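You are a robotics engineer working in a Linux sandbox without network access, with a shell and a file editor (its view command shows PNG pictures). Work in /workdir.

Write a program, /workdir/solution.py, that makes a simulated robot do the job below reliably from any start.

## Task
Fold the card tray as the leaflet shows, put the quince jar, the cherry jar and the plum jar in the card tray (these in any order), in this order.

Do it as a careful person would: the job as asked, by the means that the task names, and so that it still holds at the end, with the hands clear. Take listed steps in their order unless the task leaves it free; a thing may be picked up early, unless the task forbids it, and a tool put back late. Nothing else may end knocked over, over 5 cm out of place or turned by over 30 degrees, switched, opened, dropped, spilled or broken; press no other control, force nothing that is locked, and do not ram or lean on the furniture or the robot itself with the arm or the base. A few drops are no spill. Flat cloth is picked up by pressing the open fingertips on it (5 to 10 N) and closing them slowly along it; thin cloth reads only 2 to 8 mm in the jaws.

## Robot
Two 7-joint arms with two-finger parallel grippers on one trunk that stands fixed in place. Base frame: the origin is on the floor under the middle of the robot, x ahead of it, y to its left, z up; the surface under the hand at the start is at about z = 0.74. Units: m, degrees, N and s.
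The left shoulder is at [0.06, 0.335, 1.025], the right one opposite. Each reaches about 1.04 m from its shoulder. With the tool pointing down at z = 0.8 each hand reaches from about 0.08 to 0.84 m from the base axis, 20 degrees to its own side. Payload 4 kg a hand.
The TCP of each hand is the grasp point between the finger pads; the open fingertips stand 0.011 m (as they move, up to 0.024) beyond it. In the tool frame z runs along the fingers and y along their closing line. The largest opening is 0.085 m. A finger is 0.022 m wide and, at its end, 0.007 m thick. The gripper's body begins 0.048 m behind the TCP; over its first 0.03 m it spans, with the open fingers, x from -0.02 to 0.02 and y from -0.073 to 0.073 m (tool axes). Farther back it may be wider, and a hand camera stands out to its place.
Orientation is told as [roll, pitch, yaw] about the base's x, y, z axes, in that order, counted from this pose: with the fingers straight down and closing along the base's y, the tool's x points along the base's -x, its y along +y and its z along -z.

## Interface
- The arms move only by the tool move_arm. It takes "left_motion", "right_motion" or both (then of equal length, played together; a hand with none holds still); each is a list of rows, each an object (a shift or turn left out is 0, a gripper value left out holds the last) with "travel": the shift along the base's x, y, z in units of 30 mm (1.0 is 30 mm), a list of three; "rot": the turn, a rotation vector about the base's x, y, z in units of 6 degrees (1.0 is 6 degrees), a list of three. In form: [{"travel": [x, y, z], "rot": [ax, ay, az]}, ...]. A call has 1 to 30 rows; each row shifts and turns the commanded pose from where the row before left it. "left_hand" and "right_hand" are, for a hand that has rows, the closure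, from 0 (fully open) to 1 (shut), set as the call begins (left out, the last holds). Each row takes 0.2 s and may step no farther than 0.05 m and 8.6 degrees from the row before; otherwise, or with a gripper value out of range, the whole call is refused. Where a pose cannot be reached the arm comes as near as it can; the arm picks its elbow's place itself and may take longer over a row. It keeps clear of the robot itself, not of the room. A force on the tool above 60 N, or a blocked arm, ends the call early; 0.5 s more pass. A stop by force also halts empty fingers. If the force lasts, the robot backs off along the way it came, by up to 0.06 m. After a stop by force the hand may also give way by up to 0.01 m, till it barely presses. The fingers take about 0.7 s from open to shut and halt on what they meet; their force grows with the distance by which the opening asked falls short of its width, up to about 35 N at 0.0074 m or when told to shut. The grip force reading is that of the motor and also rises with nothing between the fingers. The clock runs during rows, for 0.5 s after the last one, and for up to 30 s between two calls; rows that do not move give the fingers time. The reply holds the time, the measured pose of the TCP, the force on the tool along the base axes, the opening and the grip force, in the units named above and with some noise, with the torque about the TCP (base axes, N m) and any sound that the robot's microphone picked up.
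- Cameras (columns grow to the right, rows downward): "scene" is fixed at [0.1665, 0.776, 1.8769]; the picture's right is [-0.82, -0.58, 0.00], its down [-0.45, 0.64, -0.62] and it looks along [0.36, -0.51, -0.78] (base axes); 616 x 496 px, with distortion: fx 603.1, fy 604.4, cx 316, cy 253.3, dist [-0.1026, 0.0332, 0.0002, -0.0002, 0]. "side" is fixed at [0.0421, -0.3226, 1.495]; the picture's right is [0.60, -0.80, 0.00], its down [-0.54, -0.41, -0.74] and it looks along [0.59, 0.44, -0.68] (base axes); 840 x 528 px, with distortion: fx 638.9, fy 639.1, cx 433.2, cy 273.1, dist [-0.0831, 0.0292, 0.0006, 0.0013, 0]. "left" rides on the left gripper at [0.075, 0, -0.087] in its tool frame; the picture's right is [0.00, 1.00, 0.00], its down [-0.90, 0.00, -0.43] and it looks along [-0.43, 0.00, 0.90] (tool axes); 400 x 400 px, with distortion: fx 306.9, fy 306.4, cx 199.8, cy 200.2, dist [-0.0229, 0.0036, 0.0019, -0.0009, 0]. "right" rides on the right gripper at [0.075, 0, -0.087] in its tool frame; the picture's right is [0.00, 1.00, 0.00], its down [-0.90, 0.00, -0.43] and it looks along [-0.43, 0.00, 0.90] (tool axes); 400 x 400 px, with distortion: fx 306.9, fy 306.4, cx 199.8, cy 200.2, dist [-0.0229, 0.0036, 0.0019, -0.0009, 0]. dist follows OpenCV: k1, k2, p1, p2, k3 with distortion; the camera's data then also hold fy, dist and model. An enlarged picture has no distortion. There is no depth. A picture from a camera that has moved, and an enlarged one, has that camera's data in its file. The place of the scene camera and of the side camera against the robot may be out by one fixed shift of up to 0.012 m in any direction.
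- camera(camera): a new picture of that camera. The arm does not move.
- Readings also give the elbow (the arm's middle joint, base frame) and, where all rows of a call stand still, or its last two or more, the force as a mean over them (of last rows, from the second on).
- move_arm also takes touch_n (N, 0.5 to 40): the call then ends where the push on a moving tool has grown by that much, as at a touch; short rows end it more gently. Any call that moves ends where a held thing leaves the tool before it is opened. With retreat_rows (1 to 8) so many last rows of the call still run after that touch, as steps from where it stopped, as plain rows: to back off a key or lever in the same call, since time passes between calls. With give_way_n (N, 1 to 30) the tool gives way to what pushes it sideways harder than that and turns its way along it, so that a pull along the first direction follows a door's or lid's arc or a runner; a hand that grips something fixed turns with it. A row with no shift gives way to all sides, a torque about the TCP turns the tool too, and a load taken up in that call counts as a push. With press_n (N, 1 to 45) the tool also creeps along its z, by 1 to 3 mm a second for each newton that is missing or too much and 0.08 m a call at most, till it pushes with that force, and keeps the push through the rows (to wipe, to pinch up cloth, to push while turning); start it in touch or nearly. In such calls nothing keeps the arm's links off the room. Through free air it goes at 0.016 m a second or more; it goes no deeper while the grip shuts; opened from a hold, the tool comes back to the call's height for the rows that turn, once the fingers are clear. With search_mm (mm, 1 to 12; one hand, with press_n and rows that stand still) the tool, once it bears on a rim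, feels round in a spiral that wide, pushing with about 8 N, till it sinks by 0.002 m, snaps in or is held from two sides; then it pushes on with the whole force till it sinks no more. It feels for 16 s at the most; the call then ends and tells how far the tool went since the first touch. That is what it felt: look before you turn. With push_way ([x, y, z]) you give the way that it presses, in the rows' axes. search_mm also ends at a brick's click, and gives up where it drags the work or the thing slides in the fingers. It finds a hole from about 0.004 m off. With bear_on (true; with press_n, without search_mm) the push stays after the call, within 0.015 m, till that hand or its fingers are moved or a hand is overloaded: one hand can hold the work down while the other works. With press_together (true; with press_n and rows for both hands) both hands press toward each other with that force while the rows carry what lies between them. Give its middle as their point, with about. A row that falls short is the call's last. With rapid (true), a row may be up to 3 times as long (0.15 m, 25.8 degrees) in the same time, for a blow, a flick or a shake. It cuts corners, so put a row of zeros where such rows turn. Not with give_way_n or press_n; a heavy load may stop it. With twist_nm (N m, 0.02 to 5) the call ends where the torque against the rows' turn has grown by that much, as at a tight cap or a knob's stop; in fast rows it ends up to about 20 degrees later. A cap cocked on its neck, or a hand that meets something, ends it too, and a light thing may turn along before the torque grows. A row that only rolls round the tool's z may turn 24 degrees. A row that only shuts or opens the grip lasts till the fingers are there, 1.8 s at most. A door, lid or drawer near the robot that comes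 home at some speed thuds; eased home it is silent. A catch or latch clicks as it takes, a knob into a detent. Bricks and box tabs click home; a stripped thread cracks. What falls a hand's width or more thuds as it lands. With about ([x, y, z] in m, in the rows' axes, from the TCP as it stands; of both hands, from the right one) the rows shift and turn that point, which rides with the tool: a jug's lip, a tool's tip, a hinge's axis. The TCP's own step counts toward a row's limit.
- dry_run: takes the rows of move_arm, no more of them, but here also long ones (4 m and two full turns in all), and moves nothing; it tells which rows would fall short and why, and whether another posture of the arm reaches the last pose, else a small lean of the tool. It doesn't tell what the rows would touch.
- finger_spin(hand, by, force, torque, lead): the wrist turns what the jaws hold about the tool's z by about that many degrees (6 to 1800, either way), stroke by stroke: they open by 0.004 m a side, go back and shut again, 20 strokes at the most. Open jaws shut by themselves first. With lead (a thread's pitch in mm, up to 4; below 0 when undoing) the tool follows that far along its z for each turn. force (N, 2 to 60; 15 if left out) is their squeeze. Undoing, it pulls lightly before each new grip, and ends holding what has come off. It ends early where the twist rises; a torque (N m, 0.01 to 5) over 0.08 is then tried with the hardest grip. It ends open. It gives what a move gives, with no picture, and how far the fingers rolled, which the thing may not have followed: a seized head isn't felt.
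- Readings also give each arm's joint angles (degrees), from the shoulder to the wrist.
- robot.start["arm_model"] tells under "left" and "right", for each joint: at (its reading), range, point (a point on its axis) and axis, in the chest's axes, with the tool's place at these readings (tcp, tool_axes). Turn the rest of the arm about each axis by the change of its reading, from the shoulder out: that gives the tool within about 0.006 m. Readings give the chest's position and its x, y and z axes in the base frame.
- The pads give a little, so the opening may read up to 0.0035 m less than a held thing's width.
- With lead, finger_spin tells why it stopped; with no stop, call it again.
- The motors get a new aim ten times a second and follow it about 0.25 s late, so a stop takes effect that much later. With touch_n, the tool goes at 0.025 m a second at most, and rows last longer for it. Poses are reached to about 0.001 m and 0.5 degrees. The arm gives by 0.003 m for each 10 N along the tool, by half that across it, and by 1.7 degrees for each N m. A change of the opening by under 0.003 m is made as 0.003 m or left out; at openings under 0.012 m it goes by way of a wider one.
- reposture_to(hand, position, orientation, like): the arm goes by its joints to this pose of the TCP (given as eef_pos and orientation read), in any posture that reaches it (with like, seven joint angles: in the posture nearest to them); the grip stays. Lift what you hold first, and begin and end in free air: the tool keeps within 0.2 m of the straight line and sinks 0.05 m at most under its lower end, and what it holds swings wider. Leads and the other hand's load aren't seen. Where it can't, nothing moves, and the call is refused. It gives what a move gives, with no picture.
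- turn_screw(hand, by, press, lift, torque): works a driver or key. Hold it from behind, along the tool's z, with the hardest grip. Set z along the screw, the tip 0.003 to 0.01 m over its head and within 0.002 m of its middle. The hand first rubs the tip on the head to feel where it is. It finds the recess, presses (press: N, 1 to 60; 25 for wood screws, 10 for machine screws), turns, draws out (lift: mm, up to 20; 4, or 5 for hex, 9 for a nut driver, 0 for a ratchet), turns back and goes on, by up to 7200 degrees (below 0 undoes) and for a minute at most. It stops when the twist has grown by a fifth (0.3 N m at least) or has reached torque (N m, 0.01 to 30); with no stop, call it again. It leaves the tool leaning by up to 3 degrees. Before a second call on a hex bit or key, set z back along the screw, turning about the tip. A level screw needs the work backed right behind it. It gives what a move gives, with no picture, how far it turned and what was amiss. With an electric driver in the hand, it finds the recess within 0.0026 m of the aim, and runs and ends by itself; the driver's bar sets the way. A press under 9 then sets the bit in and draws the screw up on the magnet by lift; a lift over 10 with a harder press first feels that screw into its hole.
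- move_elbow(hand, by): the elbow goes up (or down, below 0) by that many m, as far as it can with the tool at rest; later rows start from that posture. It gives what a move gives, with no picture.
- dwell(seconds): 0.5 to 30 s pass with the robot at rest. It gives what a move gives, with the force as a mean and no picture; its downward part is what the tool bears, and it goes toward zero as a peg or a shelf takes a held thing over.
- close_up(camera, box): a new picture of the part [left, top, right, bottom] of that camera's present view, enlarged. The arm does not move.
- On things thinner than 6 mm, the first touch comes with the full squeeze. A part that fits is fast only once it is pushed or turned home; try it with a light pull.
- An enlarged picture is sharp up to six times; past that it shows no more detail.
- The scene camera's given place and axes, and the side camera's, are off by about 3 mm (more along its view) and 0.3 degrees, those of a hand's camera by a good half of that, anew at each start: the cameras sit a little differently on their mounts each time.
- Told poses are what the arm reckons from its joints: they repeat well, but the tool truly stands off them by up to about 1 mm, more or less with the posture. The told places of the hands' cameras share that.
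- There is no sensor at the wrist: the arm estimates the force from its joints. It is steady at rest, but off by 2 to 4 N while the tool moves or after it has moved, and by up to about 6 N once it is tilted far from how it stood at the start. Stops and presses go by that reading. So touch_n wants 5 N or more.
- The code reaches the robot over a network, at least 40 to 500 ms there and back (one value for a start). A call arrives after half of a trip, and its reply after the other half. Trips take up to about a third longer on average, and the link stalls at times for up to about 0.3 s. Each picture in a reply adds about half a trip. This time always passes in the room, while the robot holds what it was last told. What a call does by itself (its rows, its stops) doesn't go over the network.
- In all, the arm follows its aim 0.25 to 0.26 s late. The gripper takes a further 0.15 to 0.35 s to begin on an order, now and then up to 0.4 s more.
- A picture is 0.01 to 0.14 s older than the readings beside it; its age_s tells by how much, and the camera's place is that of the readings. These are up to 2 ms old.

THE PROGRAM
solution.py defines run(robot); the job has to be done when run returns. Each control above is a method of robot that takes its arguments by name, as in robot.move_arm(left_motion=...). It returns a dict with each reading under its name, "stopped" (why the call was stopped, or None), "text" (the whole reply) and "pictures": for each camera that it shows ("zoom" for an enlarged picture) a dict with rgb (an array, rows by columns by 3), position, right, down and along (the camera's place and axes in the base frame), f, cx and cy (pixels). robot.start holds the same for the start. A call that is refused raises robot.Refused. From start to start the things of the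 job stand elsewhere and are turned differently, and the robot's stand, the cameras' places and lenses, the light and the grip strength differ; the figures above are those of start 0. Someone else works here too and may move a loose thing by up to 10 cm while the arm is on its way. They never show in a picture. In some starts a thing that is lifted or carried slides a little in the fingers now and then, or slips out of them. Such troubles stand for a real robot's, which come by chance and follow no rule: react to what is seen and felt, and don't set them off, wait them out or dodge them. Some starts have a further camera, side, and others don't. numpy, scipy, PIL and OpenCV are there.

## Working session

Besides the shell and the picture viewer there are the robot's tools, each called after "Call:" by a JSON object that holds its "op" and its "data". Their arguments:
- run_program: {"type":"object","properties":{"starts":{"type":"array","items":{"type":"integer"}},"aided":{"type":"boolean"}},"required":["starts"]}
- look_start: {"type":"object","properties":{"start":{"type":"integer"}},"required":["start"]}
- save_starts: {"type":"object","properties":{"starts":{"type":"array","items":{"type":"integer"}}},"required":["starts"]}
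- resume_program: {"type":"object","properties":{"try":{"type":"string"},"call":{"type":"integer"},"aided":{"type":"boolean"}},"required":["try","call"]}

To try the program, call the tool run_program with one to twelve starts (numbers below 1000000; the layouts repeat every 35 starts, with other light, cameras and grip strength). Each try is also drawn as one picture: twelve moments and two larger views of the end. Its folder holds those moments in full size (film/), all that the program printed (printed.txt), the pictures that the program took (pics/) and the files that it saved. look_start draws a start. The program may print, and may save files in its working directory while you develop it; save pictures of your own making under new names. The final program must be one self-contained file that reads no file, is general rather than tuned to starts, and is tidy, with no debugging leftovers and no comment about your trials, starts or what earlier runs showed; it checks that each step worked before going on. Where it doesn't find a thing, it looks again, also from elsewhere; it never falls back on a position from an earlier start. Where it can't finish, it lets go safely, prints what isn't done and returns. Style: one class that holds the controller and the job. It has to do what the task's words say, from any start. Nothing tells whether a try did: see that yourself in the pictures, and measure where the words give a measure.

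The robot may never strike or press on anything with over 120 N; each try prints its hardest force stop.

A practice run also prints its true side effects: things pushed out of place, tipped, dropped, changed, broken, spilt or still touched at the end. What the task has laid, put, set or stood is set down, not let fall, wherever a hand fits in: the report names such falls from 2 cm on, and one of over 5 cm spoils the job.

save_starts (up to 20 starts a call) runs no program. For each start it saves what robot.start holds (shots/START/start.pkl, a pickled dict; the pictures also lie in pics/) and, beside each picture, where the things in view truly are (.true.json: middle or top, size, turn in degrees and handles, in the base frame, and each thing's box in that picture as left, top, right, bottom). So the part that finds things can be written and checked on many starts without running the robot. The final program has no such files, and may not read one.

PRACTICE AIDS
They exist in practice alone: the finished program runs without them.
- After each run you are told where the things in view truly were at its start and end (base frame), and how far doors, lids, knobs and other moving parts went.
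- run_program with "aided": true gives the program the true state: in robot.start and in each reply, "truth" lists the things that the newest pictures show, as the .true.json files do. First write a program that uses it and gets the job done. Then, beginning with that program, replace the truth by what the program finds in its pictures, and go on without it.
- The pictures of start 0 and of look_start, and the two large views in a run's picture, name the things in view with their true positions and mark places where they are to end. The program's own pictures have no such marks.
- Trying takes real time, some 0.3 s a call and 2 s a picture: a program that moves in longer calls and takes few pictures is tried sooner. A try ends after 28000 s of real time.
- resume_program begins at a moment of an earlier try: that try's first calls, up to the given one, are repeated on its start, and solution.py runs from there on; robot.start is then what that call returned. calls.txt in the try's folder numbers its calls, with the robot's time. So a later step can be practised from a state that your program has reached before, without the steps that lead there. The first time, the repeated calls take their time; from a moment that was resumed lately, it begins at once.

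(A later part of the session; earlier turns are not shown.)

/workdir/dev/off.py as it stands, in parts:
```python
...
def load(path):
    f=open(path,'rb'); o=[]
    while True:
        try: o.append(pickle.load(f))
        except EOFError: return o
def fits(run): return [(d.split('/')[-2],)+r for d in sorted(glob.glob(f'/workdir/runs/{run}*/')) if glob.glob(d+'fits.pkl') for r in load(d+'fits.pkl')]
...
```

```bash
cd /workdir; cat src/40_fold.py; cat dev/wrap.py dev/resume.py dev/res.sh dev/build.sh dev/off.py
```

```text
    # ------------------------------------------------------------------ working on the tray

    def tool(self, hand, across, along, height, lean=0.0, yaw=0.0, width=0.0, offset=0.0):
        """The pose with the fingertips at this place of the tray; the wrist leans to the hand's end."""
        side, axes = SIDE[hand], turn("z", self.state["yaw"])
        point = axes @ [across, side * along, height] + [self.state["x"], self.state["y"], 0]
        return self.tip_at(point, axes @ turn("x", -side * lean) @ turn("z", side * yaw) @ TOOL_DOWN, width, side * offset)

    def pushing(self, hand, pose, across=0.0, along=0.0, down=0.0, width=0.0):
        """The command for pushing from this pose with a force given in the tray's axes."""
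        return self.loaded(hand, pose, turn("z", self.state["yaw"]) @ [across, SIDE[hand] * along, -down], width)

    def expect(self, **angles):
        """Note the angles at which all creases of these kinds should now stand."""
        self.state.update({name: float(angles[name[0]]) for name in self.state if name[0] in angles})

    def rise(self, *hands, height=150.0):
        """Let go of any hold slowly and lift these hands straight up, clear of tray and jars."""
        for hand in hands:
            if hand in self.holds:
                position, rotation = self.holds.pop(hand)
                self.go(hand, (position, rotation), (position + [0, 0, 25], rotation), step=5)
            position, rotation = self.aim[hand]
            missing = height - (position + rotation[:, 2] * self.finger_length(0))[2]
            if missing > 1:
                self.go(hand, (position + [0, 0, missing], rotation), step=30)

    def stand_by(self, hand):
        self.rise(hand)
        self.go(hand, self.tool(hand, -40, 220, 170), width=0)

    def hold(self, hand, across, along, lean, height=CARD, force=35.0):
        """Pin the card to the table with the shut fingers."""
        def spot(above):
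            return self.tool(hand, across, along, height + above + 7 * cos_sin(lean)[1], lean)

        self.rise(hand)
        self.go(hand, spot(140 - height), spot(90 - height), width=0)
        self.settle(hand)
        if self.go(hand, spot(8), step=8, touch=10):
            raise RuntimeError("something is in the way of the hand that is to hold the card")
        self.holds[hand], self.held_at = spot(0), self.frame()
        self.go(hand, spot(0), self.pushing(hand, spot(0), down=force), step=5, pause=1)
        if self.force(hand)[2] < force / 2:
            raise RuntimeError("the hand that is to hold the card has not met it")

    def hold_floor(self, hand):
        """Hold the tray by its floor, so that the other hand can work at its own end."""
        if hand not in self.holds:
            self.stand_by(OTHER[hand])
            self.hold(hand, 0, 35, 10)

    def work_frame(self):
        """Where the blank is folded: square to the table's edge, and within reach of both hands."""
        return np.array([self.table_edge + WORK_FROM_EDGE, WORK_ASIDE, 0.0])

    def notch(self, hand, frame, gap=0.0):
        """Where this hand's fingertips fit into a corner between end flap and ear; the two lie diagonally."""
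        across = SIDE[hand] * np.copysign(63.7 + 12.7 + gap, self.state["yaw"])
        return turn("z", frame[2])[:2, :2] @ [across, SIDE[hand] * (181.5 + 12.7 + gap)] + frame[:2]

    def slide_blank(self):
        """Catch the flat blank by two opposite corners and slide it to where it is folded."""
        start, goal = self.frame(), self.work_frame()

        def corners(share, height, gap, down=0.0):
            frame = start + (goal - start) * share
            return {hand: self.loaded(hand, self.upright(hand, *self.notch(hand, frame, gap), height, 45 + side * frame[2]),
                                      (0, 0, -down)) for hand, side in SIDE.items()}

        def follow(stations, **options):
            return self.move({hand: [station[hand] for station in stations] for hand in SIDE}, **options)

        self.rise(*SIDE)
        follow([corners(0, 150, 6), corners(0, 90, 6)], widths=dict.fromkeys(SIDE, 0))
        self.settle(*SIDE)
        if self.misfit([self.snap(hand) for hand in SIDE]) > 0.03:
            raise RuntimeError("the blank has been moved")
        if follow([corners(0, 8, 6)], step=8, touch=12):
            raise RuntimeError("something is in the way of the hands that are to slide the blank")
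        follow([corners(0, 0, 6, 2), corners(0, 0, 1, 2)], step=4, pause=1)
        count = int(max(np.linalg.norm((goal - start)[:2]) / 8, abs(start[2]) / 2, 2))
        follow([corners(share, 0, 1, 2) for share in np.linspace(0, 1, count)], step=14, pause=1)
        follow([corners(1, 1, 5), corners(1, 15, 6)], step=5)
        self.state.update(zip(("x", "y", "yaw"), goal))
        self.rise(*SIDE)

    def break_wall_crease(self, hand, wall):
        """Give a flat long wall its first bend: pin it, and lever the rest of the blank up by its other edge.

        The finger gets its purchase where that edge overhangs the table, or already stands up.
        """
        helper, side = OTHER[hand], -wall
        self.stand_by(hand)
        self.hold(helper, 100 if wall == FAR else -86, 25, 30)
        self.look(hand)
        c, s = cos_sin(max(self.state["wall", side], 0))
        run, lift = 2 * WALL_CREASE + WALL_HEIGHT * c, WALL_HEIGHT * s
        radius, rest = np.hypot(run, lift), np.degrees(np.arctan2(lift, run))
        depth, squeeze = (14, 12) if side == NEAR else (lift - 1.5, 8)

        def finger(distance, height):
            return self.tool(hand, side * (distance - WALL_CREASE + 11), 20, height)

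        def arc(angle, force=squeeze, gap=0.0):
            c, s = cos_sin(angle + rest)
            raising = 2.2 * min(1, angle / 15)
            pose = finger((radius - 0.5 + gap) * c, radius * s - depth)
            return self.pushing(hand, pose, wall * (force * c + raising * s), 0, force * s - raising * c)

        self.go(hand, finger(run + 7, 130), finger(run + 7, lift + 15))
        if self.go(hand, finger(run + 7, lift - depth), step=5, touch=14):
            raise RuntimeError("the finger did not get past the blank's edge")
        brace = self.pushing(helper, self.holds[helper], side * squeeze * 0.4, 0, 35)
        self.move({hand: [arc(0)], helper: [brace]}, step=4, pause=1)
        self.go(hand, *map(arc, np.r_[np.linspace(0, 15, 11), np.linspace(17, 48, 14), np.linspace(48, 20, 15)]), step=10)
        self.move({hand: [arc(20, 0, gap=15)], helper: [self.pushing(helper, self.holds[helper], down=20)]}, step=5)
        self.go(hand, finger(run + 20, 130))
        self.rise(helper)
        self.stand_by(helper)
        self.state["wall", wall] = 20.0
        self.look(hand, {("wall", wall): (0, 50), ("wall", side): (0, 60)})

    def raise_wall(self, hand, wall):
        """Push a long wall up and far over, so that it springs back to about upright."""
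        rest, most = self.state["wall", wall], 133

        def finger(distance, height, along=20):
            return self.tool(hand, wall * (WALL_CREASE + distance + 11), along, height)

        def push(angle, share=1.0):
            c, s = cos_sin(angle)
            if angle < 90:
                pose = finger(WALL_HEIGHT * c + 1.5 * s, max(4, WALL_HEIGHT * s - 13))
                return self.pushing(hand, pose, -wall * share * 390 / (WALL_HEIGHT * s + 20 * c))
            return self.pushing(hand, finger(50 * c + 1.5 * s, 1.5 + 50 * s), -wall * 7 * s * share, 0, -7 * c * share)

        c, s = cos_sin(rest)
        outside = WALL_HEIGHT * c + 10
        self.go(hand, finger(outside, 130, 140), finger(outside, 130), finger(outside, max(4, WALL_HEIGHT * s - 13)))
        self.go(hand, *map(push, np.arange(rest, most + 1, (most - rest) / 20)), step=8, pause=16)
        self.go(hand, *(push(angle, (angle - 85) / (most - 85)) for angle in np.linspace(most, 85, 9)),
                finger(14, 52), finger(28, 52), step=6)
        self.go(hand, finger(32, 130), finger(32, 130, 140))
        self.state["wall", wall] = 73.0

    def fold_ear(self, hand, wall):
        """Sweep an ear round with the side of the shut fingers, far past square."""
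        def sweep(angle, height=35.0, gap=0.0):
            c, s = cos_sin(angle)
            across = WALL_CREASE - 44 * s + (1.5 + gap) * c + 11 * np.clip(4 * c, -1, 1)
            along = EAR_CREASE + 44 * c + (1.5 + gap) * s + 12.5 * np.clip(4 * s, -1, 1)
            return self.tool(hand, wall * across, along, height)

        rest = max(self.state["ear", hand, wall] - 10, 0)
        gap = 12 + 30 * cos_sin(min(self.state["wall", wall], 90))[0]
        self.go(hand, sweep(rest, 130, gap), sweep(rest, gap=gap))
        self.go(hand, *map(sweep, np.linspace(rest, 142, 18)), step=10, pause=18)
        self.go(hand, *map(sweep, np.linspace(142, 80, 10)), sweep(75, gap=5), sweep(65, gap=12), step=6)
        self.go(hand, sweep(65, 130, 12))
        self.state["ear", hand, wall] = 74.0

    def curl_flap(self, hand):
        """Bend the flat end flap's last panel up by its tab, so that a finger fits under it."""
        def finger(along, height):
            return self.tool(hand, 34, along + 7, height)

        def arc(angle, force=12.0, down=0.0, gap=0.0):
            c, s = cos_sin(angle)
            raising = 2.2 * min(1, angle / 30)
            pose = finger(190 + (66.5 + gap) * c, (66.5 + gap) * s)
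            return self.pushing(hand, pose, 0, -force * c - raising * s, force * s - raising * c + down)

        self.go(hand, finger(268, 130), finger(265, 10))
        self.go(hand, self.pushing(hand, finger(261, 0), down=3), arc(0, down=3), step=4, pause=2)
        self.go(hand, *map(arc, np.linspace(0, 60, 15)), step=7, pause=10)
        self.go(hand, arc(60, 3), arc(40, 0, gap=3), arc(30, 0, gap=20), step=8)
        self.state["inner", hand] = 25.0
        self.look(hand, {("inner", hand): (0, 60)})

    def finger_edge(self, hand, along, height, lean=0.0):
        """The pose with the inner edge of the shut fingertips at this place over the tray's axis."""
        return self.tool(hand, 0, along, height, lean, offset=-7)

    def behind_flap(self, hand, angle, radius=None, lean=None, gap=0.0):
        """The pose with the fingertips behind the end flap, at this bearing from its root."""
        radius = np.interp(angle, [5, 45, 110], [111, 105, 102]) if radius is None else radius
        lean = np.interp(angle, [40, 110], [35, 5]) if lean is None else lean
        c, s = cos_sin(angle)
        return self.finger_edge(hand, OUTER_CREASE + radius * c + gap, CARD / 2 + radius * s, lean)

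    def get_behind_flap(self, hand):
        """Come in low from outside, under the flap's curled end; returns the bearing reached."""
        bearing = max(self.state["outer", hand] - 15, 5)
        along = OUTER_CREASE + 111 * cos_sin(bearing)[0] + 26
        height = CARD / 2 + 111 * cos_sin(bearing)[1]
        self.go(hand, self.finger_edge(hand, along + 5, 150, 20), self.finger_edge(hand, along + 5, height + 25, 35))
        self.go(hand, self.finger_edge(hand, along, height, 35), self.behind_flap(hand, bearing), step=7)
        return bearing

    def raise_flap(self, hand):
        """Swing the end flap up against the ears; it springs back to about half way."""
        bearing = self.get_behind_flap(hand)
        self.go(hand, *(self.behind_flap(hand, angle) for angle in np.linspace(bearing, 116, 20)), step=12, pause=15)
        self.go(hand, *(self.behind_flap(hand, angle) for angle in np.linspace(116, 60, 11)),
                self.behind_flap(hand, 55, gap=25), step=12)
        self.state["outer", hand] = 48.0
        self.look(hand, {("outer", hand): (0, 80), ("inner", hand): (0, 60)})

    def draw_walls_in(self, hand):
        """Press on both ears at this end and draw them together, which stands the long walls upright."""
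        def on_ears(along, height, width=FULL_OPEN):
            return self.tool(hand, 0, along, height, yaw=90, width=width)

        self.rise(hand, height=170)
        self.go(hand, on_ears(100, 170), on_ears(100, 90), width=FULL_OPEN)
        self.settle(hand)
        self.go(hand, on_ears(131, 82), step=15)
        self.go(hand, self.pushing(hand, on_ears(131, 67), down=8, width=FULL_OPEN),
                self.pushing(hand, on_ears(121, 67), along=-2, down=10, width=FULL_OPEN), step=4)
        for width in (72, 60, 50):
            pose = on_ears(121, np.interp(width, [48, FULL_OPEN], [59, 67]), width)
            self.go(hand, self.pushing(hand, pose, down=12, width=width), width=width, pause=2)
        self.go(hand, self.pushing(hand, on_ears(121, 59, 50), down=24, width=50), step=3)
        self.holds[hand], self.held_at = on_ears(121, 62, 50), self.frame()
        self.expect(wall=90, ear=87)

    def leave_ears(self, hand):
        position, rotation = self.holds.pop(hand)
        self.go(hand, (position, rotation), (position + [0, 0, 12], rotation), step=4)
        self.go(hand, self.tool(hand, 0, 95, 90, yaw=90), self.tool(hand, 0, 95, 170, yaw=90), step=20)

    def break_top_crease(self, hand):
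        """Stand the flap up against the ears and bend its narrow top strip over them."""
        bearing = self.get_behind_flap(hand)
        self.go(hand, *(self.behind_flap(hand, angle) for angle in np.linspace(bearing, 90, 11)), step=15)
        self.go(hand, self.behind_flap(hand, 88, 92, 10), self.behind_flap(hand, 86, 80, 5),
                self.behind_flap(hand, 93, 80, 0), step=6, pause=1)
        for angle in np.linspace(15, 62, 5):
            (c, s), force = cos_sin(angle), min(8, angle / 4)
            pose = self.finger_edge(hand, 122.2 - 17.5 * s, 64.4 + 17.5 * c)
            self.go(hand, self.pushing(hand, pose, 0, -force * c, force * s), step=3)
        for along, height, inward, down in ((109, 70, 5, 12), (108, 68, 4, 15), (108, 66.5, 3, 18), (108, 65.8, 1, 24)):
            pose = self.pushing(hand, self.finger_edge(hand, along, height), 0, -inward, down)
            self.go(hand, pose, step=3, pause=15 * (down > 20))
        self.go(hand, *(self.finger_edge(hand, *place) for place in ((108, 68), (112, 74), (135, 78), (175, 75), (190, 110))),
                step=6)
        self.state.update({("outer", hand): 50.0, ("top", hand): 55.0, ("inner", hand): 27.0})
        self.look(hand, {("outer", hand): (20, 80), ("inner", hand): (0, 80)})

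    def roll_end(self, hand):
        """Take the flap between the fingers and pinch it shut low down, so that its tabs reach their slots."""
        def outer_pad(along, height, lean=0.0, width=54.0):
            return self.tool(hand, 0, along, height, lean, width=width, offset=width / 2)

        self.go(hand, outer_pad(205, 150, 30), outer_pad(205, 95, 30), width=54, pause=2)
        self.go(hand, *(outer_pad(*place) for place in ((182, 68, 30), (168, 48, 30), (152, 51, 30), (138, 53, 30), (125, 54, 30),
                                                        (124, 51, 20), (124, 48, 10), (124, 45, 0))), step=8)
        for width, height in ((51, 30), (45, 22), (38, 15), (30, 10), (24, 9), (19, 9), (15, 9), (11, 9), (8, 9)):
            lean = -4 * (width < 35)
            self.go(hand, outer_pad(125 - 38 * cos_sin(lean)[1], height, lean, width), width=width, step=3, pause=2)
        shut = self.opening(hand) < 14
        for width in (14, 26, 50):
            self.go(hand, outer_pad(127 + 0.2 * width, 9, 0, width), width=width, pause=2)
        self.go(hand, outer_pad(140, 60, 0, 50), outer_pad(150, 150, 0, 50), step=15)
        if shut:
            self.state.update({(part, hand): 90.0 for part in ("outer", "top", "inner")})
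        return shut

    def press_end(self, hand):
        """Press on a rolled end, which drives its tabs home, and keep holding the tray there."""
        self.hold(hand, 0, 119, 0, height=66, force=28)



# ======================= practice wrapper
import pickle, time, sys
np.set_printoptions(precision=1, suppress=True, linewidth=250)
def log(*a):
    with open('log.txt','a') as f: print(*a,file=f)
ORDER=[('wall',-1),('wall',1),('ear','left',-1),('ear','left',1),('ear','right',-1),('ear','right',1),('outer','left'),('top','left'),('inner','left'),('outer','right'),('top','right'),('inner','right')]
ABB=dict(zip(ORDER,'NW FW LNE LFE RNE RFE LO LT LI RO RT RI'.split()))
class Spy:
    def __init__(s,robot,job): s._r=robot; s._j=job; s.start=robot.start; s.Refused=robot.Refused; s.n=0
    def __getattr__(s,k):
        f=getattr(s._r,k)
        def g(**a):
            r=f(**a); s.n+=1; s._j.note(r)
            if k=='camera': s._j.shots.append((a['camera'],dict(r['pictures'][a['camera']])))
            return r
        return g
class DevJob(TrayJob):
    def __init__(s,robot):
        s.doing=''; s.T={}; s.fresh=set(); s.shots=[]; s.t0=time.time()
        TrayJob.__init__(s,Spy(robot,s)); s.note(robot.start)
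    def note(s,r):
        t=r.get('truth')
        if t:
            if isinstance(t,dict): t=t['things']
            for x in t:
                o=s.T.get(x['name'])
                if o and (x['name'].endswith('jar') or x['name']=='card tray') and not s.carrying and 'slide' not in s.doing and np.linalg.norm(np.subtract(o['centre'],x['centre'])[:2])>0.02: log('MOVED',s.robot.n,x['name'],o['centre'],x['centre'],o['yaw'],x['yaw'])
            s.fresh={x['name'] for x in t}; s.T.update({x['name']:x for x in t})
    def truth(s):
        T=s.T
        if 'card tray' not in T: return {}
        t=T['card tray']; flip=t['yaw']>0
        o={'x':t['centre'][0]*1000,'y':t['centre'][1]*1000,'yaw':t['yaw']%180-90,'z':t['centre'][2]*1000-740,'tilt':t['tilt']}
        W={-1:'back' if flip else 'front',1:'front' if flip else 'back'}; H={h:OTHER[h] if flip else h for h in SIDE}
        for k in ORDER:
            n='card tray '+(f'{W[k[1]]} wall' if k[0]=='wall' else f'{H[k[1]]} {W[k[2]]} ear' if k[0]=='ear' else H[k[1]]+{'outer':' outer wall','top':' wall top','inner':' inner wall'}[k[0]])
            if n in T: o[k]=T[n]['now']; o['fresh',k]=n in s.fresh
        for j in JARS:
            if j+' jar' in T: o[j]=np.array(T[j+' jar']['centre'])*1000-TABLE_TOP; o['tilt',j]=T[j+' jar']['tilt']
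        return o
    def tline(s):
        t=s.truth()
        if not t: return ''
        return ' '.join(f"{ABB[k]}={t[k]:.0f}"+('' if t['fresh',k] else '?') for k in ORDER if k in t and abs(t[k])>1)+f" |{t['x']-s.state['x']:.0f},{t['y']-s.state['y']:.0f},{t['z']:.0f} a{t['yaw']-s.state['yaw']:.0f}"+(f" t{t['tilt']}" if t['tilt'] else '')+''.join(f" {j[0]}z{t[j][2]-36:.0f}t{t['tilt',j]}" for j in JARS if j in t and (t[j][2]>42 or t['tilt',j]))
    def send(s,routes,widths,touch):
        f=sys._getframe(1)
        while f.f_code.co_name in('send','move','go','carry','follow'): f=f.f_back
        s.doing=f.f_code.co_name
        try: return TrayJob.send(s,routes,widths,touch)
        finally:
            r=s.reply; F=turn('z',s.state['yaw']); o=f"[{s.robot.n}] {f.f_code.co_name} "
            for h in routes:
                tip=(s.fingertip(h)-[s.state['x'],s.state['y'],0])@F
                o+=f"{h[0].upper()}({tip[0]:.0f},{tip[1]:.0f},{tip[2]:.1f}) F({','.join('%.0f'%x for x in s.force(h)@F)}) "+(f"w{s.opening(h):.0f} " if s.opening(h)>1.5 else '')
            extra=[l for l in r['text'].split('\n') if not l.startswith(('left_','right_','time_s','chest','left joints','right joints','stopped in'))]
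            log(o,s.tline(),(r['stopped'] or '').split(';')[0].replace('the force on the tool changed by as much as was asked','touch').replace('the held thing left the tool','LEFT').replace('stopped in ',''),*extra)
    def fit_tray(s,views,changed=None):
        before=dict(s.state); t=time.time(); ok=TrayJob.fit_tray(s,views,changed); T=s.truth()
        with open('fits.pkl','ab') as f: pickle.dump((s.robot.n,s.shots[-len(views):],{**before,'JARS':dict(s.jars)},changed,T,dict(s.state)),f)
        o=f"FIT {ok} mis{s.misfit(views):.4f} {time.time()-t:.1f}s {s.frame()} "
        if T: o+=f"err({s.state['x']-T['x']:.1f},{s.state['y']-T['y']:.1f},{s.state['yaw']-T['yaw']:.1f}) "
        log(o+' '.join(f"{ABB[k]}={s.state[k]:.0f}"+(f"/{T[k]:.0f}" if k in T and abs(T[k]-s.state[k])>2.5 else '') for k in ORDER if abs(s.state[k])>1 or abs(T.get(k,0))>2.5))
        return ok
    def spot_jar(s,name,views):
        p=TrayJob.spot_jar(s,name,views); T=s.truth()
        if p is not None and name in T and np.linalg.norm(p-T[name][:2])>(4 if len(views)==1 else 10): log('JARERR',len(views),name,p,T[name])
        return p
    def next_step(s):
        st=TrayJob.next_step(s); T=s.truth()
        with open('state.pkl','ab') as f: pickle.dump((s.robot.n,st and st[0],{k:v for k,v in s.__dict__.items() if k in KEEP}),f)
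        log('STEP',s.robot.n,f"t={s.reply['time_s']:.0f}/{time.time()-s.t0:.0f}",st and st[0],'edge',s.table_edge,' '.join(f"{j[0]}{p}".replace('. ',' ') for j,p in s.jars.items()),*[f'{j} TILT {T["tilt",j]}' for j in JARS if T.get(('tilt',j))])
        return st
    def attempt(s,words,method,*a,**k):
        try: method(*a,**k)
        except (RuntimeError,s.robot.Refused) as e:
            log('FAIL',s.robot.n,words,e); print('Could not',words,e); return False
        return True
    def calibrate(s):
        TrayJob.calibrate(s); T=s.truth()
        log('CAL',*[np.round([s.state['mount',h,i]*(10 if i>2 else 1) for i in range(6)],1) for h in SIDE],T and (round(s.state['x']-T['x'],1),round(s.state['y']-T['y'],1)))
KEEP='held_at taken_from clicks aim holds table_colour state jars locked lost calibrated table_edge clearance bare carrying T'.split()
def resumed(robot):
    j=DevJob(robot); n,d=SAVED
    j.__dict__.update(d); j.note(robot.start); j.robot.n=n
    return j
def run(robot):
    resumed(robot).run()
#!/bin/bash
# res.sh RUN CALL [wrapper] -> solution.py resuming from the state saved at that STEP
cd /workdir; dev/build.sh ${3:-resume.py}; D=$(ls -d runs/$1*|head -1)
python3 - "$D" "$2" <<'P'
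import sys,pickle,base64,zlib
f=open(sys.argv[1]+'/state.pkl','rb')
while True:
    n,st,d=pickle.load(f)
    if n==int(sys.argv[2]): break
print('resume at',n,st)
open('solution.py','a').write(f"\nimport base64,zlib\nSAVED=pickle.loads(zlib.decompress(base64.b64decode({base64.b64encode(zlib.compress(pickle.dumps((n,d)))) !r})))\n")
P
#!/bin/bash
# build.sh [wrapper.py]  -> solution.py
cd /workdir; cat src/[0-9]*.py > solution.py
[ -n "$1" ] && cat dev/wrap.py dev/$1 >> solution.py
python3 -m py_compile solution.py
"""offline helpers: replay fits"""
import sys,glob,pickle,types,time,numpy as np
src=''.join(open(f).read() for f in sorted(glob.glob('/workdir/src/[0-9]*.py')))
M=types.ModuleType('M'); exec(compile(src,'sol','exec'),M.__dict__)
np.set_printoptions(precision=1,suppress=True,linewidth=220)
ORDER=[('wall',-1),('wall',1),('ear','left',-1),('ear','left',1),('ear','right',-1),('ear','right',1),('outer','left'),('top','left'),('inner','left'),('outer','right'),('top','right'),('inner','right')]
ABB=dict(zip(ORDER,'NW FW LNE LFE RNE RFE LO LT LI RO RT RI'.split()))
START=pickle.load(open('/workdir/shots/0/start.pkl','rb'))
class Fake:
    start=START
    def camera(s,camera): return {'pictures':{camera:s.p}}
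def job(): return M.TrayJob(Fake())
def views(j,shots):
    o=[]
    for h,p in shots: j.robot.p=p; o.append(j.snap(h))
    return o
def load(path):
    f=open(path,'rb'); o=[]
    while True:
        try: o.append(pickle.load(f))
        except EOFError: return o
def fits(run): return [(d.split('/')[-2],)+r for d in sorted(glob.glob(f'/workdir/runs/{run}*/')) if glob.glob(d+'fits.pkl') for r in load(d+'fits.pkl')]
def err(st,T):
    if not T: return ' '.join(f"{ABB[k]}={st[k]:.0f}" for k in ORDER if abs(st[k])>1)
    return f"err({st['x']-T['x']:.1f},{st['y']-T['y']:.1f},{st['yaw']-T['yaw']:.1f}) "+' '.join(f"{ABB[k]}={st[k]:.0f}/{T[k]:.0f}" for k in ORDER if k in T and abs(T[k]-st[k])>3.5)
def overlay(j,vs,shots,path):
    import cv2
    ims=[]
    for v,(h,p) in zip(vs,shots):
        d=j.draw(v,j.state,j.visible_strips(v,j.state),1)
        a=np.dstack([v['card']*v['known'],d*v['known'],0.4*(1-v['known'])])*255
        ims.append(np.vstack([np.asarray(p['rgb']),a.astype(np.uint8)]))
    cv2.imwrite(path,np.hstack(ims)[...,::-1])
```

```bash
cd /workdir; ls runs | tail -12; ls runs/055_start1; cat runs/055_start1/printed.txt | tail -30; W=220 ./lg 055 '.' '1,2000' | tail -n 150 | head -70
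```

```text
053_start3
053_start4
053_start5
054_start1
054_start3
054_start6
054_start7
054_start8
054_start9
055_start1
055_start3
055_start6
calls.txt
film
film.png
fits.pkl
log.txt
pics
printed.txt
solution.py
state.pkl
Could not put the cherry jar in the tray a move was stopped: stopped in row 7 (right hand): the held thing left the tool; the commanded pose is now the measured one
Could not look the table over the table's edge, the blank or a jar is not to be found
Could not look the table over the table's edge, the blank or a jar is not to be found
Could not look the table over the table's edge, the blank or a jar is not to be found
Could not look the table over the table's edge, the blank or a jar is not to be found
Could not look the table over the table's edge, the blank or a jar is not to be found
Could not look the table over the table's edge, the blank or a jar is not to be found
Could not look the table over the table's edge, the blank or a jar is not to be found
Could not look the table over the table's edge, the blank or a jar is not to be found
Could not look the table over the table's edge, the blank or a jar is not to be found
Could not look the table over the table's edge, the blank or a jar is not to be found
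Could not look the table over the table's edge, the blank or a jar is not to be found
Not done, nor anything after it: look the table over
[210] look R(0,-139,221.1) F(0,2,-1) NW=71? FW=72 LNE=74 LFE=75 RNE=74 RFE=75 LO=50 LT=1 LI=25 RO=49 RT=1 RI=26 |-3,0,1 a-1 
[212] look R(-70,-179,272.0) F(2,0,1) NW=71 FW=72? LNE=74 LFE=75 RNE=74 RFE=75 LO=50 LT=1 LI=25 RO=49 RT=1 RI=26 |-3,0,1 a-1 
FIT True mis0.0033 0.4s [420.4 69.7 -1.8] err(1.4,-0.3,0.2) NW=71 FW=73 LNE=74 LFE=76 RNE=75 RFE=76 LO=48 LI=29/25 RO=50 RI=24
[214] draw_walls_in R(0,-99,88.8) F(1,1,-1) w85 NW=71 FW=72 LNE=74 LFE=75? RNE=74 RFE=75 LO=50 LT=1 LI=25 RO=49 RT=1 RI=26 |-1,0,1 a0 
[215] draw_walls_in R(0,-132,82.9) F(0,0,1) w85 NW=71 FW=72 LNE=74 LFE=75? RNE=74 RFE=75 LO=50 LT=1 LI=25 RO=49 RT=1 RI=26 |-1,0,1 a0 
[216] draw_walls_in R(0,-122,65.6) F(0,-1,4) w87 NW=73 FW=73 LNE=74 LFE=75? RNE=88 RFE=90 LO=50 LT=1 LI=25 RO=49 RT=1 RI=26 |-1,0,1 a0 
[217] draw_walls_in R(0,-122,62.7) F(1,0,6) w74 NW=80 FW=81 LNE=76 LFE=75? RNE=87 RFE=89 LO=42 LT=1 LI=25 RO=49 RT=1 RI=26 |-1,0,1 a0 
[218] draw_walls_in R(0,-123,59.7) F(1,1,3) w63 NW=86 FW=87 LNE=82 LFE=75? RNE=87 RFE=88 LO=41 LT=1 LI=25 RO=49 RT=1 RI=26 |-1,0,1 a0 
[219] draw_walls_in R(0,-122,57.5) F(0,1,6) w52 NW=90 FW=91 LNE=86 LFE=75? RNE=87 RFE=88 LO=41 LT=1 LI=25 RO=48 RT=1 RI=26 |-1,0,1 a0 
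[220] draw_walls_in R(-1,-122,54.7) F(0,1,10) w54 NW=91 FW=92 LNE=88 LFE=75? RNE=88 RFE=88 LO=41 LT=1 LI=25 RO=46 RT=1 RI=26 |-1,0,2 a0 
[221] look L(0,140,220.3) F(-1,-1,-2) NW=91 FW=92 LNE=88 LFE=88 RNE=88 RFE=88 LO=41? LT=1 LI=25 RO=46 RT=1 RI=26 |-1,0,2 a0 
[223] look L(-70,180,270.7) F(-1,-1,1) NW=91 FW=92 LNE=88 LFE=88 RNE=88 RFE=88 LO=41? LT=1 LI=25 RO=46 RT=1 RI=26 |-1,0,2 a0 
FIT True mis0.0021 0.8s [421.1 70.9 -1.4] err(2.1,0.9,0.6) NW=90 FW=93 LNE=88 LFE=89 RNE=87 RFE=87 LO=41 LI=27 RO=50/46 RI=24
[225] get_behind_flap L(0,259,70.4) F(-2,0,0) NW=91 FW=92 LNE=88 LFE=88? RNE=88 RFE=88 LO=41 LT=1 LI=25 RO=46 RT=1 RI=26 |-2,-1,1 a-1 
[226] get_behind_flap L(1,225,44.4) F(-2,0,0) NW=91? FW=92 LNE=88 LFE=88 RNE=88 RFE=88 LO=41 LT=1 LI=25 RO=46 RT=1 RI=26 |-2,-1,2 a-1 
[227] break_top_crease L(1,130,102.8) F(-1,-1,0) NW=91? FW=92 LNE=89 LFE=89 RNE=88 RFE=88 LO=80 LT=2 LI=27 RO=46 RT=1 RI=26 |-2,-1,2 a-1 
[228] break_top_crease L(0,126,81.1) F(0,-1,1) NW=91? FW=92 LNE=90 LFE=90 RNE=88 RFE=88 LO=89 LT=3 LI=28 RO=46 RT=1 RI=26 |-2,-1,1 a-1 
[229] break_top_crease L(0,123,80.4) F(-1,2,0) NW=91? FW=92 LNE=90 LFE=90 RNE=88 RFE=88 LO=90 LT=5 LI=30 RO=46 RT=1 RI=26 |-2,-1,2 a-1 
[230] break_top_crease L(0,119,78.8) F(-2,3,0) NW=91? FW=92 LNE=90 LFE=90 RNE=88 RFE=88 LO=90 LT=9 LI=36 RO=46 RT=1 RI=26 |-2,-1,2 a-1 
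[231] break_top_crease L(0,117,77.1) F(-1,3,4) NW=91? FW=92 LNE=90 LFE=90 RNE=88 RFE=88 LO=90 LT=12 LI=39 RO=46 RT=1 RI=26 |-2,-2,1 a-1 
[232] break_top_crease L(0,115,75.0) F(-2,4,6) NW=91? FW=92 LNE=90 LFE=90 RNE=88 RFE=88 LO=90 LT=18 LI=45 RO=46 RT=1 RI=26 |-2,-2,1 a-1 
[233] break_top_crease L(0,112,71.9) F(-3,2,5) NW=91? FW=92 LNE=90 LFE=90 RNE=88 RFE=88 LO=90 LT=33 LI=46 RO=46 RT=1 RI=26 |-2,-2,1 a-1 
[234] break_top_crease L(0,111,69.9) F(-2,-1,11) NW=91? FW=92 LNE=90 LFE=90 RNE=88 RFE=88 LO=90 LT=44 LI=46 RO=46 RT=1 RI=26 |-2,-2,1 a-1 
[235] break_top_crease L(0,111,67.6) F(-1,-1,12) NW=91? FW=92 LNE=90 LFE=90 RNE=88 RFE=88 LO=88 LT=63 LI=35 RO=46 RT=1 RI=26 |-2,-2,1 a-1 
[236] break_top_crease L(0,112,65.1) F(-2,-2,15) NW=91? FW=91 LNE=90 LFE=90 RNE=88 RFE=88 LO=88 LT=80 LI=32 RO=46 RT=1 RI=26 |-2,-2,1 a-1 
[237] break_top_crease L(0,113,63.6) F(-1,-3,18) NW=91? FW=91 LNE=90 LFE=90 RNE=88 RFE=88 LO=86 LT=89 LI=32 RO=46 RT=1 RI=26 |-2,-2,1 a-1 
[238] break_top_crease L(0,197,110.0) F(1,-1,1) NW=92 FW=91? LNE=88 LFE=88 RNE=88 RFE=88 LO=50 LT=49 LI=25 RO=46 RT=1 RI=26 |-2,-2,1 a-1 
[239] rise L(-1,196,150.3) F(-2,-1,0) NW=92 FW=92 LNE=88? LFE=88 RNE=88 RFE=88 LO=50 LT=49 LI=25 RO=46 RT=1 RI=26 |-2,-2,1 a-1 
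[240] look L(0,139,219.9) F(-1,-1,0) NW=92 FW=92 LNE=88 LFE=88 RNE=88 RFE=88 LO=50? LT=49 LI=25 RO=46 RT=1 RI=26 |-2,-2,1 a-1 
[242] look L(-70,181,269.4) F(-1,0,0) NW=92 FW=92 LNE=88 LFE=88 RNE=88 RFE=88 LO=50? LT=49 LI=25 RO=46 RT=1 RI=26 |-2,-2,1 a-1 
FIT True mis0.0026 0.9s [420.3 70.1 -1.4] err(1.3,1.1,0.6) NW=92 FW=93 LNE=89 LFE=90 RNE=87 RFE=87 LO=52 LT=54/49 LI=19/25 RO=50/46 RI=24
[244] roll_end L(1,182,108.7) F(-2,-1,0) w54 NW=92 FW=92? LNE=88 LFE=88 RNE=88 RFE=88 LO=50 LT=49 LI=25 RO=46 RT=1 RI=26 |-1,-1,1 a-1 
[245] roll_end L(1,97,47.1) F(-2,-1,2) w54 NW=92? FW=91 LNE=90 LFE=90 RNE=88 RFE=88 LO=90 LT=72 LI=42 RO=46 RT=1 RI=26 |-1,-1,1 a-1 
[246] roll_end L(0,99,31.2) F(-1,-1,2) w51 NW=92? FW=91 LNE=90 LFE=90 RNE=88 RFE=88 LO=89 LT=74 LI=57 RO=46 RT=1 RI=26 |-1,-1,1 a-1 
[247] roll_end L(0,102,23.3) F(0,-1,1) w46 NW=92? FW=91 LNE=90 LFE=90 RNE=88 RFE=88 LO=89 LT=74 LI=66 RO=46 RT=1 RI=26 |-1,-1,1 a-1 
[248] roll_end L(0,106,16.1) F(0,-2,2) w39 NW=92? FW=91 LNE=90 LFE=90 RNE=88 RFE=88 LO=89 LT=75 LI=75 RO=46 RT=1 RI=26 |-1,-1,1 a-1 
[249] roll_end L(0,113,10.6) F(-2,-1,3) w30 NW=92? FW=91 LNE=90 LFE=90 RNE=88 RFE=88 LO=89 LT=76 LI=88 RO=46 RT=1 RI=26 |-1,-1,1 a-1 
[250] roll_end L(0,115,9.3) F(-1,-2,0) w25 NW=92? FW=91 LNE=90 LFE=90 RNE=88 RFE=88 LO=89 LT=77 LI=91 RO=46 RT=1 RI=26 |-1,-1,1 a-1 
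[251] roll_end L(0,117,8.8) F(-2,-4,0) w20 NW=92? FW=91 LNE=90 LFE=90 RNE=88 RFE=88 LO=89 LT=74 LI=98 RO=46 RT=1 RI=26 |-1,0,2 a-1 
[252] roll_end L(1,119,9.3) F(-3,-3,0) w16 NW=92? FW=91 LNE=90 LFE=90 RNE=88 RFE=88 LO=90 LT=70 LI=105 RO=46 RT=1 RI=26 |-1,1,2 a-1 
[253] roll_end L(0,121,9.8) F(-2,-4,0) w13 NW=92? FW=91 LNE=90 LFE=90 RNE=88 RFE=88 LO=90 LT=69 LI=109 RO=46 RT=1 RI=26 |-1,1,2 a-1 
[254] roll_end L(0,123,9.7) F(-1,-5,0) w11 NW=92? FW=91 LNE=90 LFE=90 RNE=88 RFE=88 LO=90 LT=70 LI=110 RO=45 RT=1 RI=26 |-1,2,2 a-1 
[255] roll_end L(0,123,9.5) F(-2,-2,-1) w14 NW=92? FW=91 LNE=90 LFE=90 RNE=88 RFE=88 LO=90 LT=71 LI=108 RO=45 RT=1 RI=26 |-1,2,4 a-1 t1 
[256] roll_end L(0,119,9.3) F(-1,0,-1) w26 NW=92? FW=91 LNE=90 LFE=90 RNE=88 RFE=88 LO=90 LT=72 LI=108 RO=45 RT=1 RI=26 |-1,2,4 a-1 t1 
[257] roll_end L(0,112,9.7) F(-1,-1,0) w50 NW=92? FW=91 LNE=90 LFE=90 RNE=88 RFE=88 LO=90 LT=72 LI=107 RO=45 RT=1 RI=26 |-1,2,3 a-1 t1 
[258] roll_end L(0,125,151.8) F(-1,0,-2) w50 NW=91 FW=91? LNE=90 LFE=90 RNE=88 RFE=88 LO=90 LT=72 LI=107 RO=45 RT=1 RI=26 |-1,1,3 a-1 t1 
[259] rise L(0,124,155.3) F(-1,0,-1) w50 NW=91 FW=91 LNE=90? LFE=90 RNE=88 RFE=88 LO=90 LT=72 LI=107 RO=45 RT=1 RI=26 |-1,1,3 a-1 t1 
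[260] look L(-1,139,220.8) F(-1,-2,-1) NW=91 FW=91 LNE=90 LFE=90? RNE=88 RFE=88 LO=90 LT=72 LI=107 RO=45 RT=1 RI=26 |-1,1,3 a-1 t1 
[262] look L(-70,180,271.7) F(-1,-1,-2) NW=91 FW=91 LNE=90 LFE=90 RNE=88 RFE=88 LO=90? LT=72 LI=107 RO=45 RT=1 RI=26 |-1,1,3 a-1 t1 
FIT True mis0.0000 1.0s [420.7 69.5 -1.5] err(1.7,-1.5,0.5) NW=90 FW=92 LNE=89 LFE=90 RNE=87 RFE=87 LO=88 LT=89/72 LI=88/107 RO=50/45 RI=24
[264] hold L(-1,119,89.6) F(-1,-1,0) NW=91 FW=91? LNE=90 LFE=90 RNE=88 RFE=88 LO=90 LT=72 LI=107 RO=45 RT=1 RI=26 |-2,2,2 a-1 
[265] hold L(0,120,74.3) F(-2,-1,0) NW=91 FW=91? LNE=90 LFE=90 RNE=88 RFE=88 LO=90 LT=72 LI=107 RO=45 RT=1 RI=26 |-2,2,2 a-1 
[266] hold L(0,119,64.9) F(-2,-2,23) NW=91? FW=91 LNE=90 LFE=90 RNE=88 RFE=88 LO=90 LT=88 LI=91 RO=45 RT=1 RI=26 |-2,2,1 a-1 heard: click, click
[267] leave_ears R(-1,-121,74.4) F(0,1,-2) w50 NW=91? FW=90 LNE=90 LFE=90 RNE=87 RFE=87 LO=90 LT=90 LI=90 RO=45 RT=1 RI=26 |-2,2,2 a-1 
[268] leave_ears R(0,-96,174.2) F(-1,1,-2) w50 NW=90 FW=90 LNE=90 LFE=90 RNE=87 RFE=87 LO=90 LT=91 LI=89 RO=45? RT=1 RI=26 |-2,2,2 a-1 
STEP 268 t=634/1463 roll and lock the right end edge 296.0 q[511.8 382.5] c[364.8 -444.2] p[647.5 -501 ]
[269] look R(0,-141,221.0) F(-1,1,-1) NW=90 FW=90 LNE=90 LFE=90 RNE=87 RFE=87 LO=90 LT=91 LI=89 RO=45? RT=1 RI=26 |-2,2,2 a-1 
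[271] look R(-71,-181,270.7) F(0,-1,0) NW=90 FW=90 LNE=90 LFE=90 RNE=87 RFE=87 LO=90 LT=92 LI=89 RO=45? RT=1 RI=26 |-2,2,2 a-1 
FIT True mis0.0042 6.3s [420.7 70.7 -1.9] err(1.7,-0.3,0.1) NW=89 FW=91 LNE=89 LFE=90 RNE=86 RFE=87 LO=88 LT=89/92 LI=88 RO=46 RI=26
[273] get_behind_flap R(1,-255,79.8) F(0,1,-1) NW=90 FW=90 LNE=90 LFE=90 RNE=87? RFE=87 LO=90 LT=92 LI=88 RO=45 RT=1 RI=26 |-2,0,2 a0 
[274] get_behind_flap R(1,-221,52.6) F(2,2,-2) NW=90? FW=90 LNE=90 LFE=90 RNE=87 RFE=87 LO=90 LT=92 LI=88 RO=45 RT=1 RI=26 |-2,0,2 a0 
[275] break_top_crease R(0,-130,103.3) F(1,1,-1) NW=90? FW=90 LNE=90 LFE=90 RNE=89 RFE=89 LO=90 LT=92 LI=88 RO=79 RT=2 RI=28 |-2,0,2 a0 
[276] break_top_crease R(1,-126,82.0) F(0,1,1) NW=90? FW=90 LNE=90 LFE=90 RNE=90 RFE=90 LO=90 LT=92 LI=88 RO=88 RT=3 RI=30 |-2,0,1 a0 
[277] break_top_crease R(0,-122,82.1) F(0,-2,0) NW=90? FW=90 LNE=90 LFE=90 RNE=90 RFE=90 LO=90 LT=92 LI=88 RO=90 RT=4 RI=30 |-2,0,1 a0 
[278] break_top_crease R(0,-119,79.9) F(-1,-2,2) NW=90? FW=90 LNE=90 LFE=90 RNE=90 RFE=90 LO=90 LT=92 LI=88 RO=90 RT=7 RI=37 |-2,0,1 a0 
[279] break_top_crease R(0,-116,78.1) F(0,-3,4) NW=90? FW=90 LNE=90 LFE=90 RNE=90 RFE=90 LO=90 LT=92 LI=88 RO=90 RT=11 RI=42 |-2,0,1 a0 
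[280] break_top_crease R(0,-115,76.1) F(0,-4,4) NW=90? FW=90 LNE=90 LFE=90 RNE=90 RFE=90 LO=90 LT=92 LI=88 RO=90 RT=15 RI=49 |-2,0,1 a0 
[281] break_top_crease R(0,-113,73.8) F(-1,-4,8) NW=90? FW=90 LNE=90 LFE=90 RNE=90 RFE=90 LO=90 LT=92 LI=88 RO=90 RT=23 RI=51 |-2,0,1 a0 
[282] break_top_crease R(0,-111,71.0) F(0,0,10) NW=90? FW=90 LNE=90 LFE=90 RNE=90 RFE=90 LO=90 LT=92 LI=88 RO=90 RT=35 RI=51 |-2,0,1 a0 
[283] break_top_crease R(0,-111,68.9) F(1,1,10) NW=90? FW=90 LNE=90 LFE=90 RNE=90 RFE=90 LO=90 LT=92 LI=88 RO=89 RT=48 RI=48 |-2,0,1 a0 
```

```bash
cd /workdir; grep -nE '^\[(3[6-9][0-9]|40[0-9])\]|STEP 3[5-9]|FAIL 39|MOVED' runs/055_start1/log.txt | sed -E 's/NW=.*\|/|/' | cut -c1-200 | head -50; python3 - <<'P'
import json
print(open('shots/1/pics/000_scene.true.json').read()[:2500])
P
```

```text
28:STEP 39 t=61/117 slide the blank into place edge 449.0 q[665.1 383.5] c[ 615.6 -360.6] p[ 746.5 -295 ]
327:[360] rise R(-0,0,158.4) F(-2,-1,-2) w72  |-1,-5,1 a0 
328:[362] look R(-0,-139,218.5) F(-0,-0,-1)  |-1,-5,1 a0 
329:[364] look R(-70,-179,268.9) F(-1,-1,-1)  |-1,-5,1 a0 
331:STEP 365 t=777/1992 put the quince jar in the tray edge 449.0 q[665.6 386 ] c[ 615.6 -360.6] p[570.2  77.1]
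332:[366] stand_by R(-40,-220,171.2) F(0,0,-0)  |-1,-5,1 a-0 
333:[367] near_jar L(98,311,125.9) F(1,0,2) w85  |-1,-5,1 a-0 
334:[369] near_jar L(99,313,87.5) F(1,-1,3) w85  |-1,-5,1 a-0 
335:[371] near_jar L(98,313,36.9) F(1,1,2) w85  |-1,-5,1 a-0 
336:[373] take_jar L(98,313,28.6) F(0,1,2) w54  |-1,-5,1 a-0 
337:[374] load_jar L(0,71,122.4) F(1,2,-2) w54  |-1,-5,1 a-0 qz94t0 
338:[375] set_down L(1,71,31.8) F(1,0,0) w54  |-1,-5,1 a-0 row 25 (left hand): touch
339:[376] let_go L(1,71,36.0) F(1,0,2) w72  |-1,-5,1 a-0 
340:[377] let_go L(0,71,96.3) F(0,2,2) w72  |-1,-5,1 a-0 
341:[378] rise L(0,71,158.1) F(1,0,1) w72  |-1,-5,1 a-0 
342:[380] look L(-0,140,220.1) F(1,0,2)  |-1,-5,1 a-0 
343:[382] look L(-70,180,270.4) F(1,1,2)  |-1,-5,1 a-0 
345:STEP 383 t=810/2058 put the cherry jar in the tray edge 449.0 q[568.1 143.5] c[ 615.6 -360.6] p[569.3  68 ]
346:[384] stand_by L(-40,219,169.5) F(2,2,3)  |-1,1,1 a-0 
347:[385] near_jar R(49,-430,125.6) F(-1,-2,0) w85  |-1,1,1 a-0 
348:[387] near_jar R(49,-429,87.1) F(0,-0,0) w85  |-1,1,1 a-0 
349:[389] near_jar R(48,-428,36.6) F(0,0,1) w85  |-1,1,1 a-0 
350:[391] take_jar R(49,-429,28.0) F(-0,0,0) w53  |-1,1,1 a-0 
351:[392] load_jar R(45,-400,121.0) F(-1,-1,-1) w43  |-1,1,1 a-0 cz-9t90 row 7 (right hand): LEFT
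352:FAIL 392 put the cherry jar in the tray a move was stopped: stopped in row 7 (right hand): the held thing left the tool; the commanded pose is now the measured one
353:[393] stand_by L(-41,220,169.5) F(2,2,2)  |-1,1,1 a-0 cz-9t90 
354:[394] rise R(45,-400,149.5) F(-1,-1,-0)  |-1,1,1 a-0 cz-9t90 
355:[395] stand_by R(-41,-221,168.6) F(-2,-1,1)  |-1,1,1 a-0 cz-9t90 
356:STEP 395 t=829/2087 look the table over edge 449.0 q[568.1 143.5] c[ 616.6 -360.5] p[569.3  68 ] cherry TILT 90
357:[396] rise R(-40,-222,239.8) F(-1,-1,-1)  |-1,1,1 a-0 cz-9t90 
358:[398] rise L(-40,220,240.3) F(1,1,2)  |-1,1,1 a-0 cz-9t90 
359:[400] survey L(-177,103,320.5) F(-0,1,2) R(-178,-238,320.1) F(-2,-1,0)  |-1,1,1 a-0 cz-9t90 
360:[403] survey L(24,102,320.1) F(0,1,2) R(23,-239,320.3) F(-1,-1,-1)  |-1,1,1 a-0 cz-9t90 
361:[406] survey L(24,341,320.0) F(0,0,2) R(22,-478,320.3) F(-2,1,-0)  |-1,1,1 a-0 cz-9t90 
363:[409] survey L(52,224,319.9) F(0,1,2) R(51,-376,319.6) F(1,0,2)  |-2,-7,1 a-0 cz-9t90 
{"time_s": 0.0, "things": [{"name": "card tray", "centre": [0.614, -0.018, 0.741], "size": [0.246, 0.133, 0.003], "yaw": 65.0, "tilt": 0, "foot_top_z": [0.74, 0.743], "box": [275, 267, 370, 321]}, {"name": "quince jar", "centre": [0.593, 0.339, 0.776], "size": [0.054, 0.054, 0.072], "yaw": 22.0, "tilt": 0, "foot_top_z": [0.74, 0.812], "box": [267, 342, 291, 380]}, {"name": "card tray inside", "top": [0.61, -0.016, 0.743], "size": [0.202, 0.106], "yaw": 65.0}, {"name": "cherry jar", "centre": [0.619, -0.319, 0.776], "size": [0.054, 0.054, 0.072], "yaw": -16.0, "tilt": 0, "foot_top_z": [0.74, 0.812], "box": [345, 220, 362, 247]}, {"name": "plum jar", "centre": [0.749, -0.3, 0.776], "size": [0.054, 0.054, 0.072], "yaw": 88.0, "tilt": 0, "foot_top_z": [0.74, 0.812], "box": [306, 216, 320, 243]}, {"name":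 "card tray right back ear", "centre": [0.59, 0.159, 0.741], "handles": [[0.604, 0.18, 0.741]], "moves": "turns", "axis": [0.9, -0.43, 0.0], "pivot": [0.576, 0.133, 0.741], "now": 0.0, "shut_open": [90.0, 0.0], "box": [293, 320, 325, 338]}, {"name": "card tray left inner wall", "centre": [0.518, -0.22, 0.741], "handles": [[0.508, -0.241, 0.741]], "moves": "turns", "axis": [-0.9, 0.43, 0.0], "pivot": [0.531, -0.192, 0.741], "now": 0.0, "shut_open": [90.0, 0.0], "box": [354, 252, 398, 276]}, {"name": "card tray left wall top", "centre": [0.532, -0.189, 0.741], "moves": "turns", "axis": [-0.9, 0.43, 0.0], "pivot": [0.534, -0.186, 0.741], "now": 0.0, "shut_open": [90.0, 0.0], "box": [352, 259, 385, 276]}, {"name": "card tray back wall", "centre": [0.525, 0.024, 0.741], "moves": "turns", "axis": [0.43, 0.9, 0.0], "pivot": [0.553, 0.011, 0.741], "now": 0.0, "shut_open": [90.0, 0.0], "box": [308, 285, 386, 330]}, {"name": "card tray left outer wall", "centre": [0.547, -0.158, 0.741], "moves": "turns", "axis": [-0.9, 0.43, 0.0], "pivot": [0.561, -0.129, 0.741], "now": 0.0, "shut_open": [90.0, 0.0], "box": [338, 259, 385, 284]}, {"name": "card tray right outer wall", "centre": [0.68, 0.123, 0.741], "moves": "turns", "axis": [0.9, -0.43, 0.0], "pivot": [0.666, 0.094, 0.741], "now": 0.0, "shut_open": [90.0, 0.0], "box": [256, 300, 307, 331]}, {"name": "card tray left back ear", "centre": [0.462, -0.112, 0.741], "handles": [[0.455, -0.136, 0.741]], "moves": "turns", "axis": [-0.9, 0.43, 0.0], "pivot": [0.473, -0.084, 0.741], "now": 0.0, "shut_open": [90.0, 0.0], "box": [371, 277, 395, 293]}, {"name": "card tray right wall top", "centre": [0.695, 0.154, 0.741], "moves": "tu
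```

```bash
cd /workdir; python3 - <<'P'
import sys; sys.path.insert(0,'dev')
from off import *
import cv2
F=fits('055_start1')
r=[f for f in F if f[1]>=400][0]
print(r[1],len(r[2]),{k:v for k,v in r[5].items() if k in ('cherry','quince','plum',('tilt','cherry'))})
ims=[np.asarray(p['rgb']) for h,p in r[2]]
cv2.imwrite('view/a.png',np.vstack([np.hstack(ims[0::2]),np.hstack(ims[1::2])])[...,::-1])
S=load('runs/055_start1/state.pkl')
for n,st,d in S:
    if n>395: print(n,st,d['T']['cherry jar']); break
P
```

```text
408 6 {'quince': array([568., 144.,  39.]), 'cherry': array([ 620., -431.,   27.]), ('tilt', 'cherry'): 90, 'plum': array([568.,  71.,  39.])}
428 look the table over {'name': 'cherry jar', 'centre': [0.62, -0.431, 0.767], 'size': [0.054, 0.054, 0.072], 'yaw': 2.0, 'tilt': 90, 'foot_top_z': [0.733, 0.801]}
```

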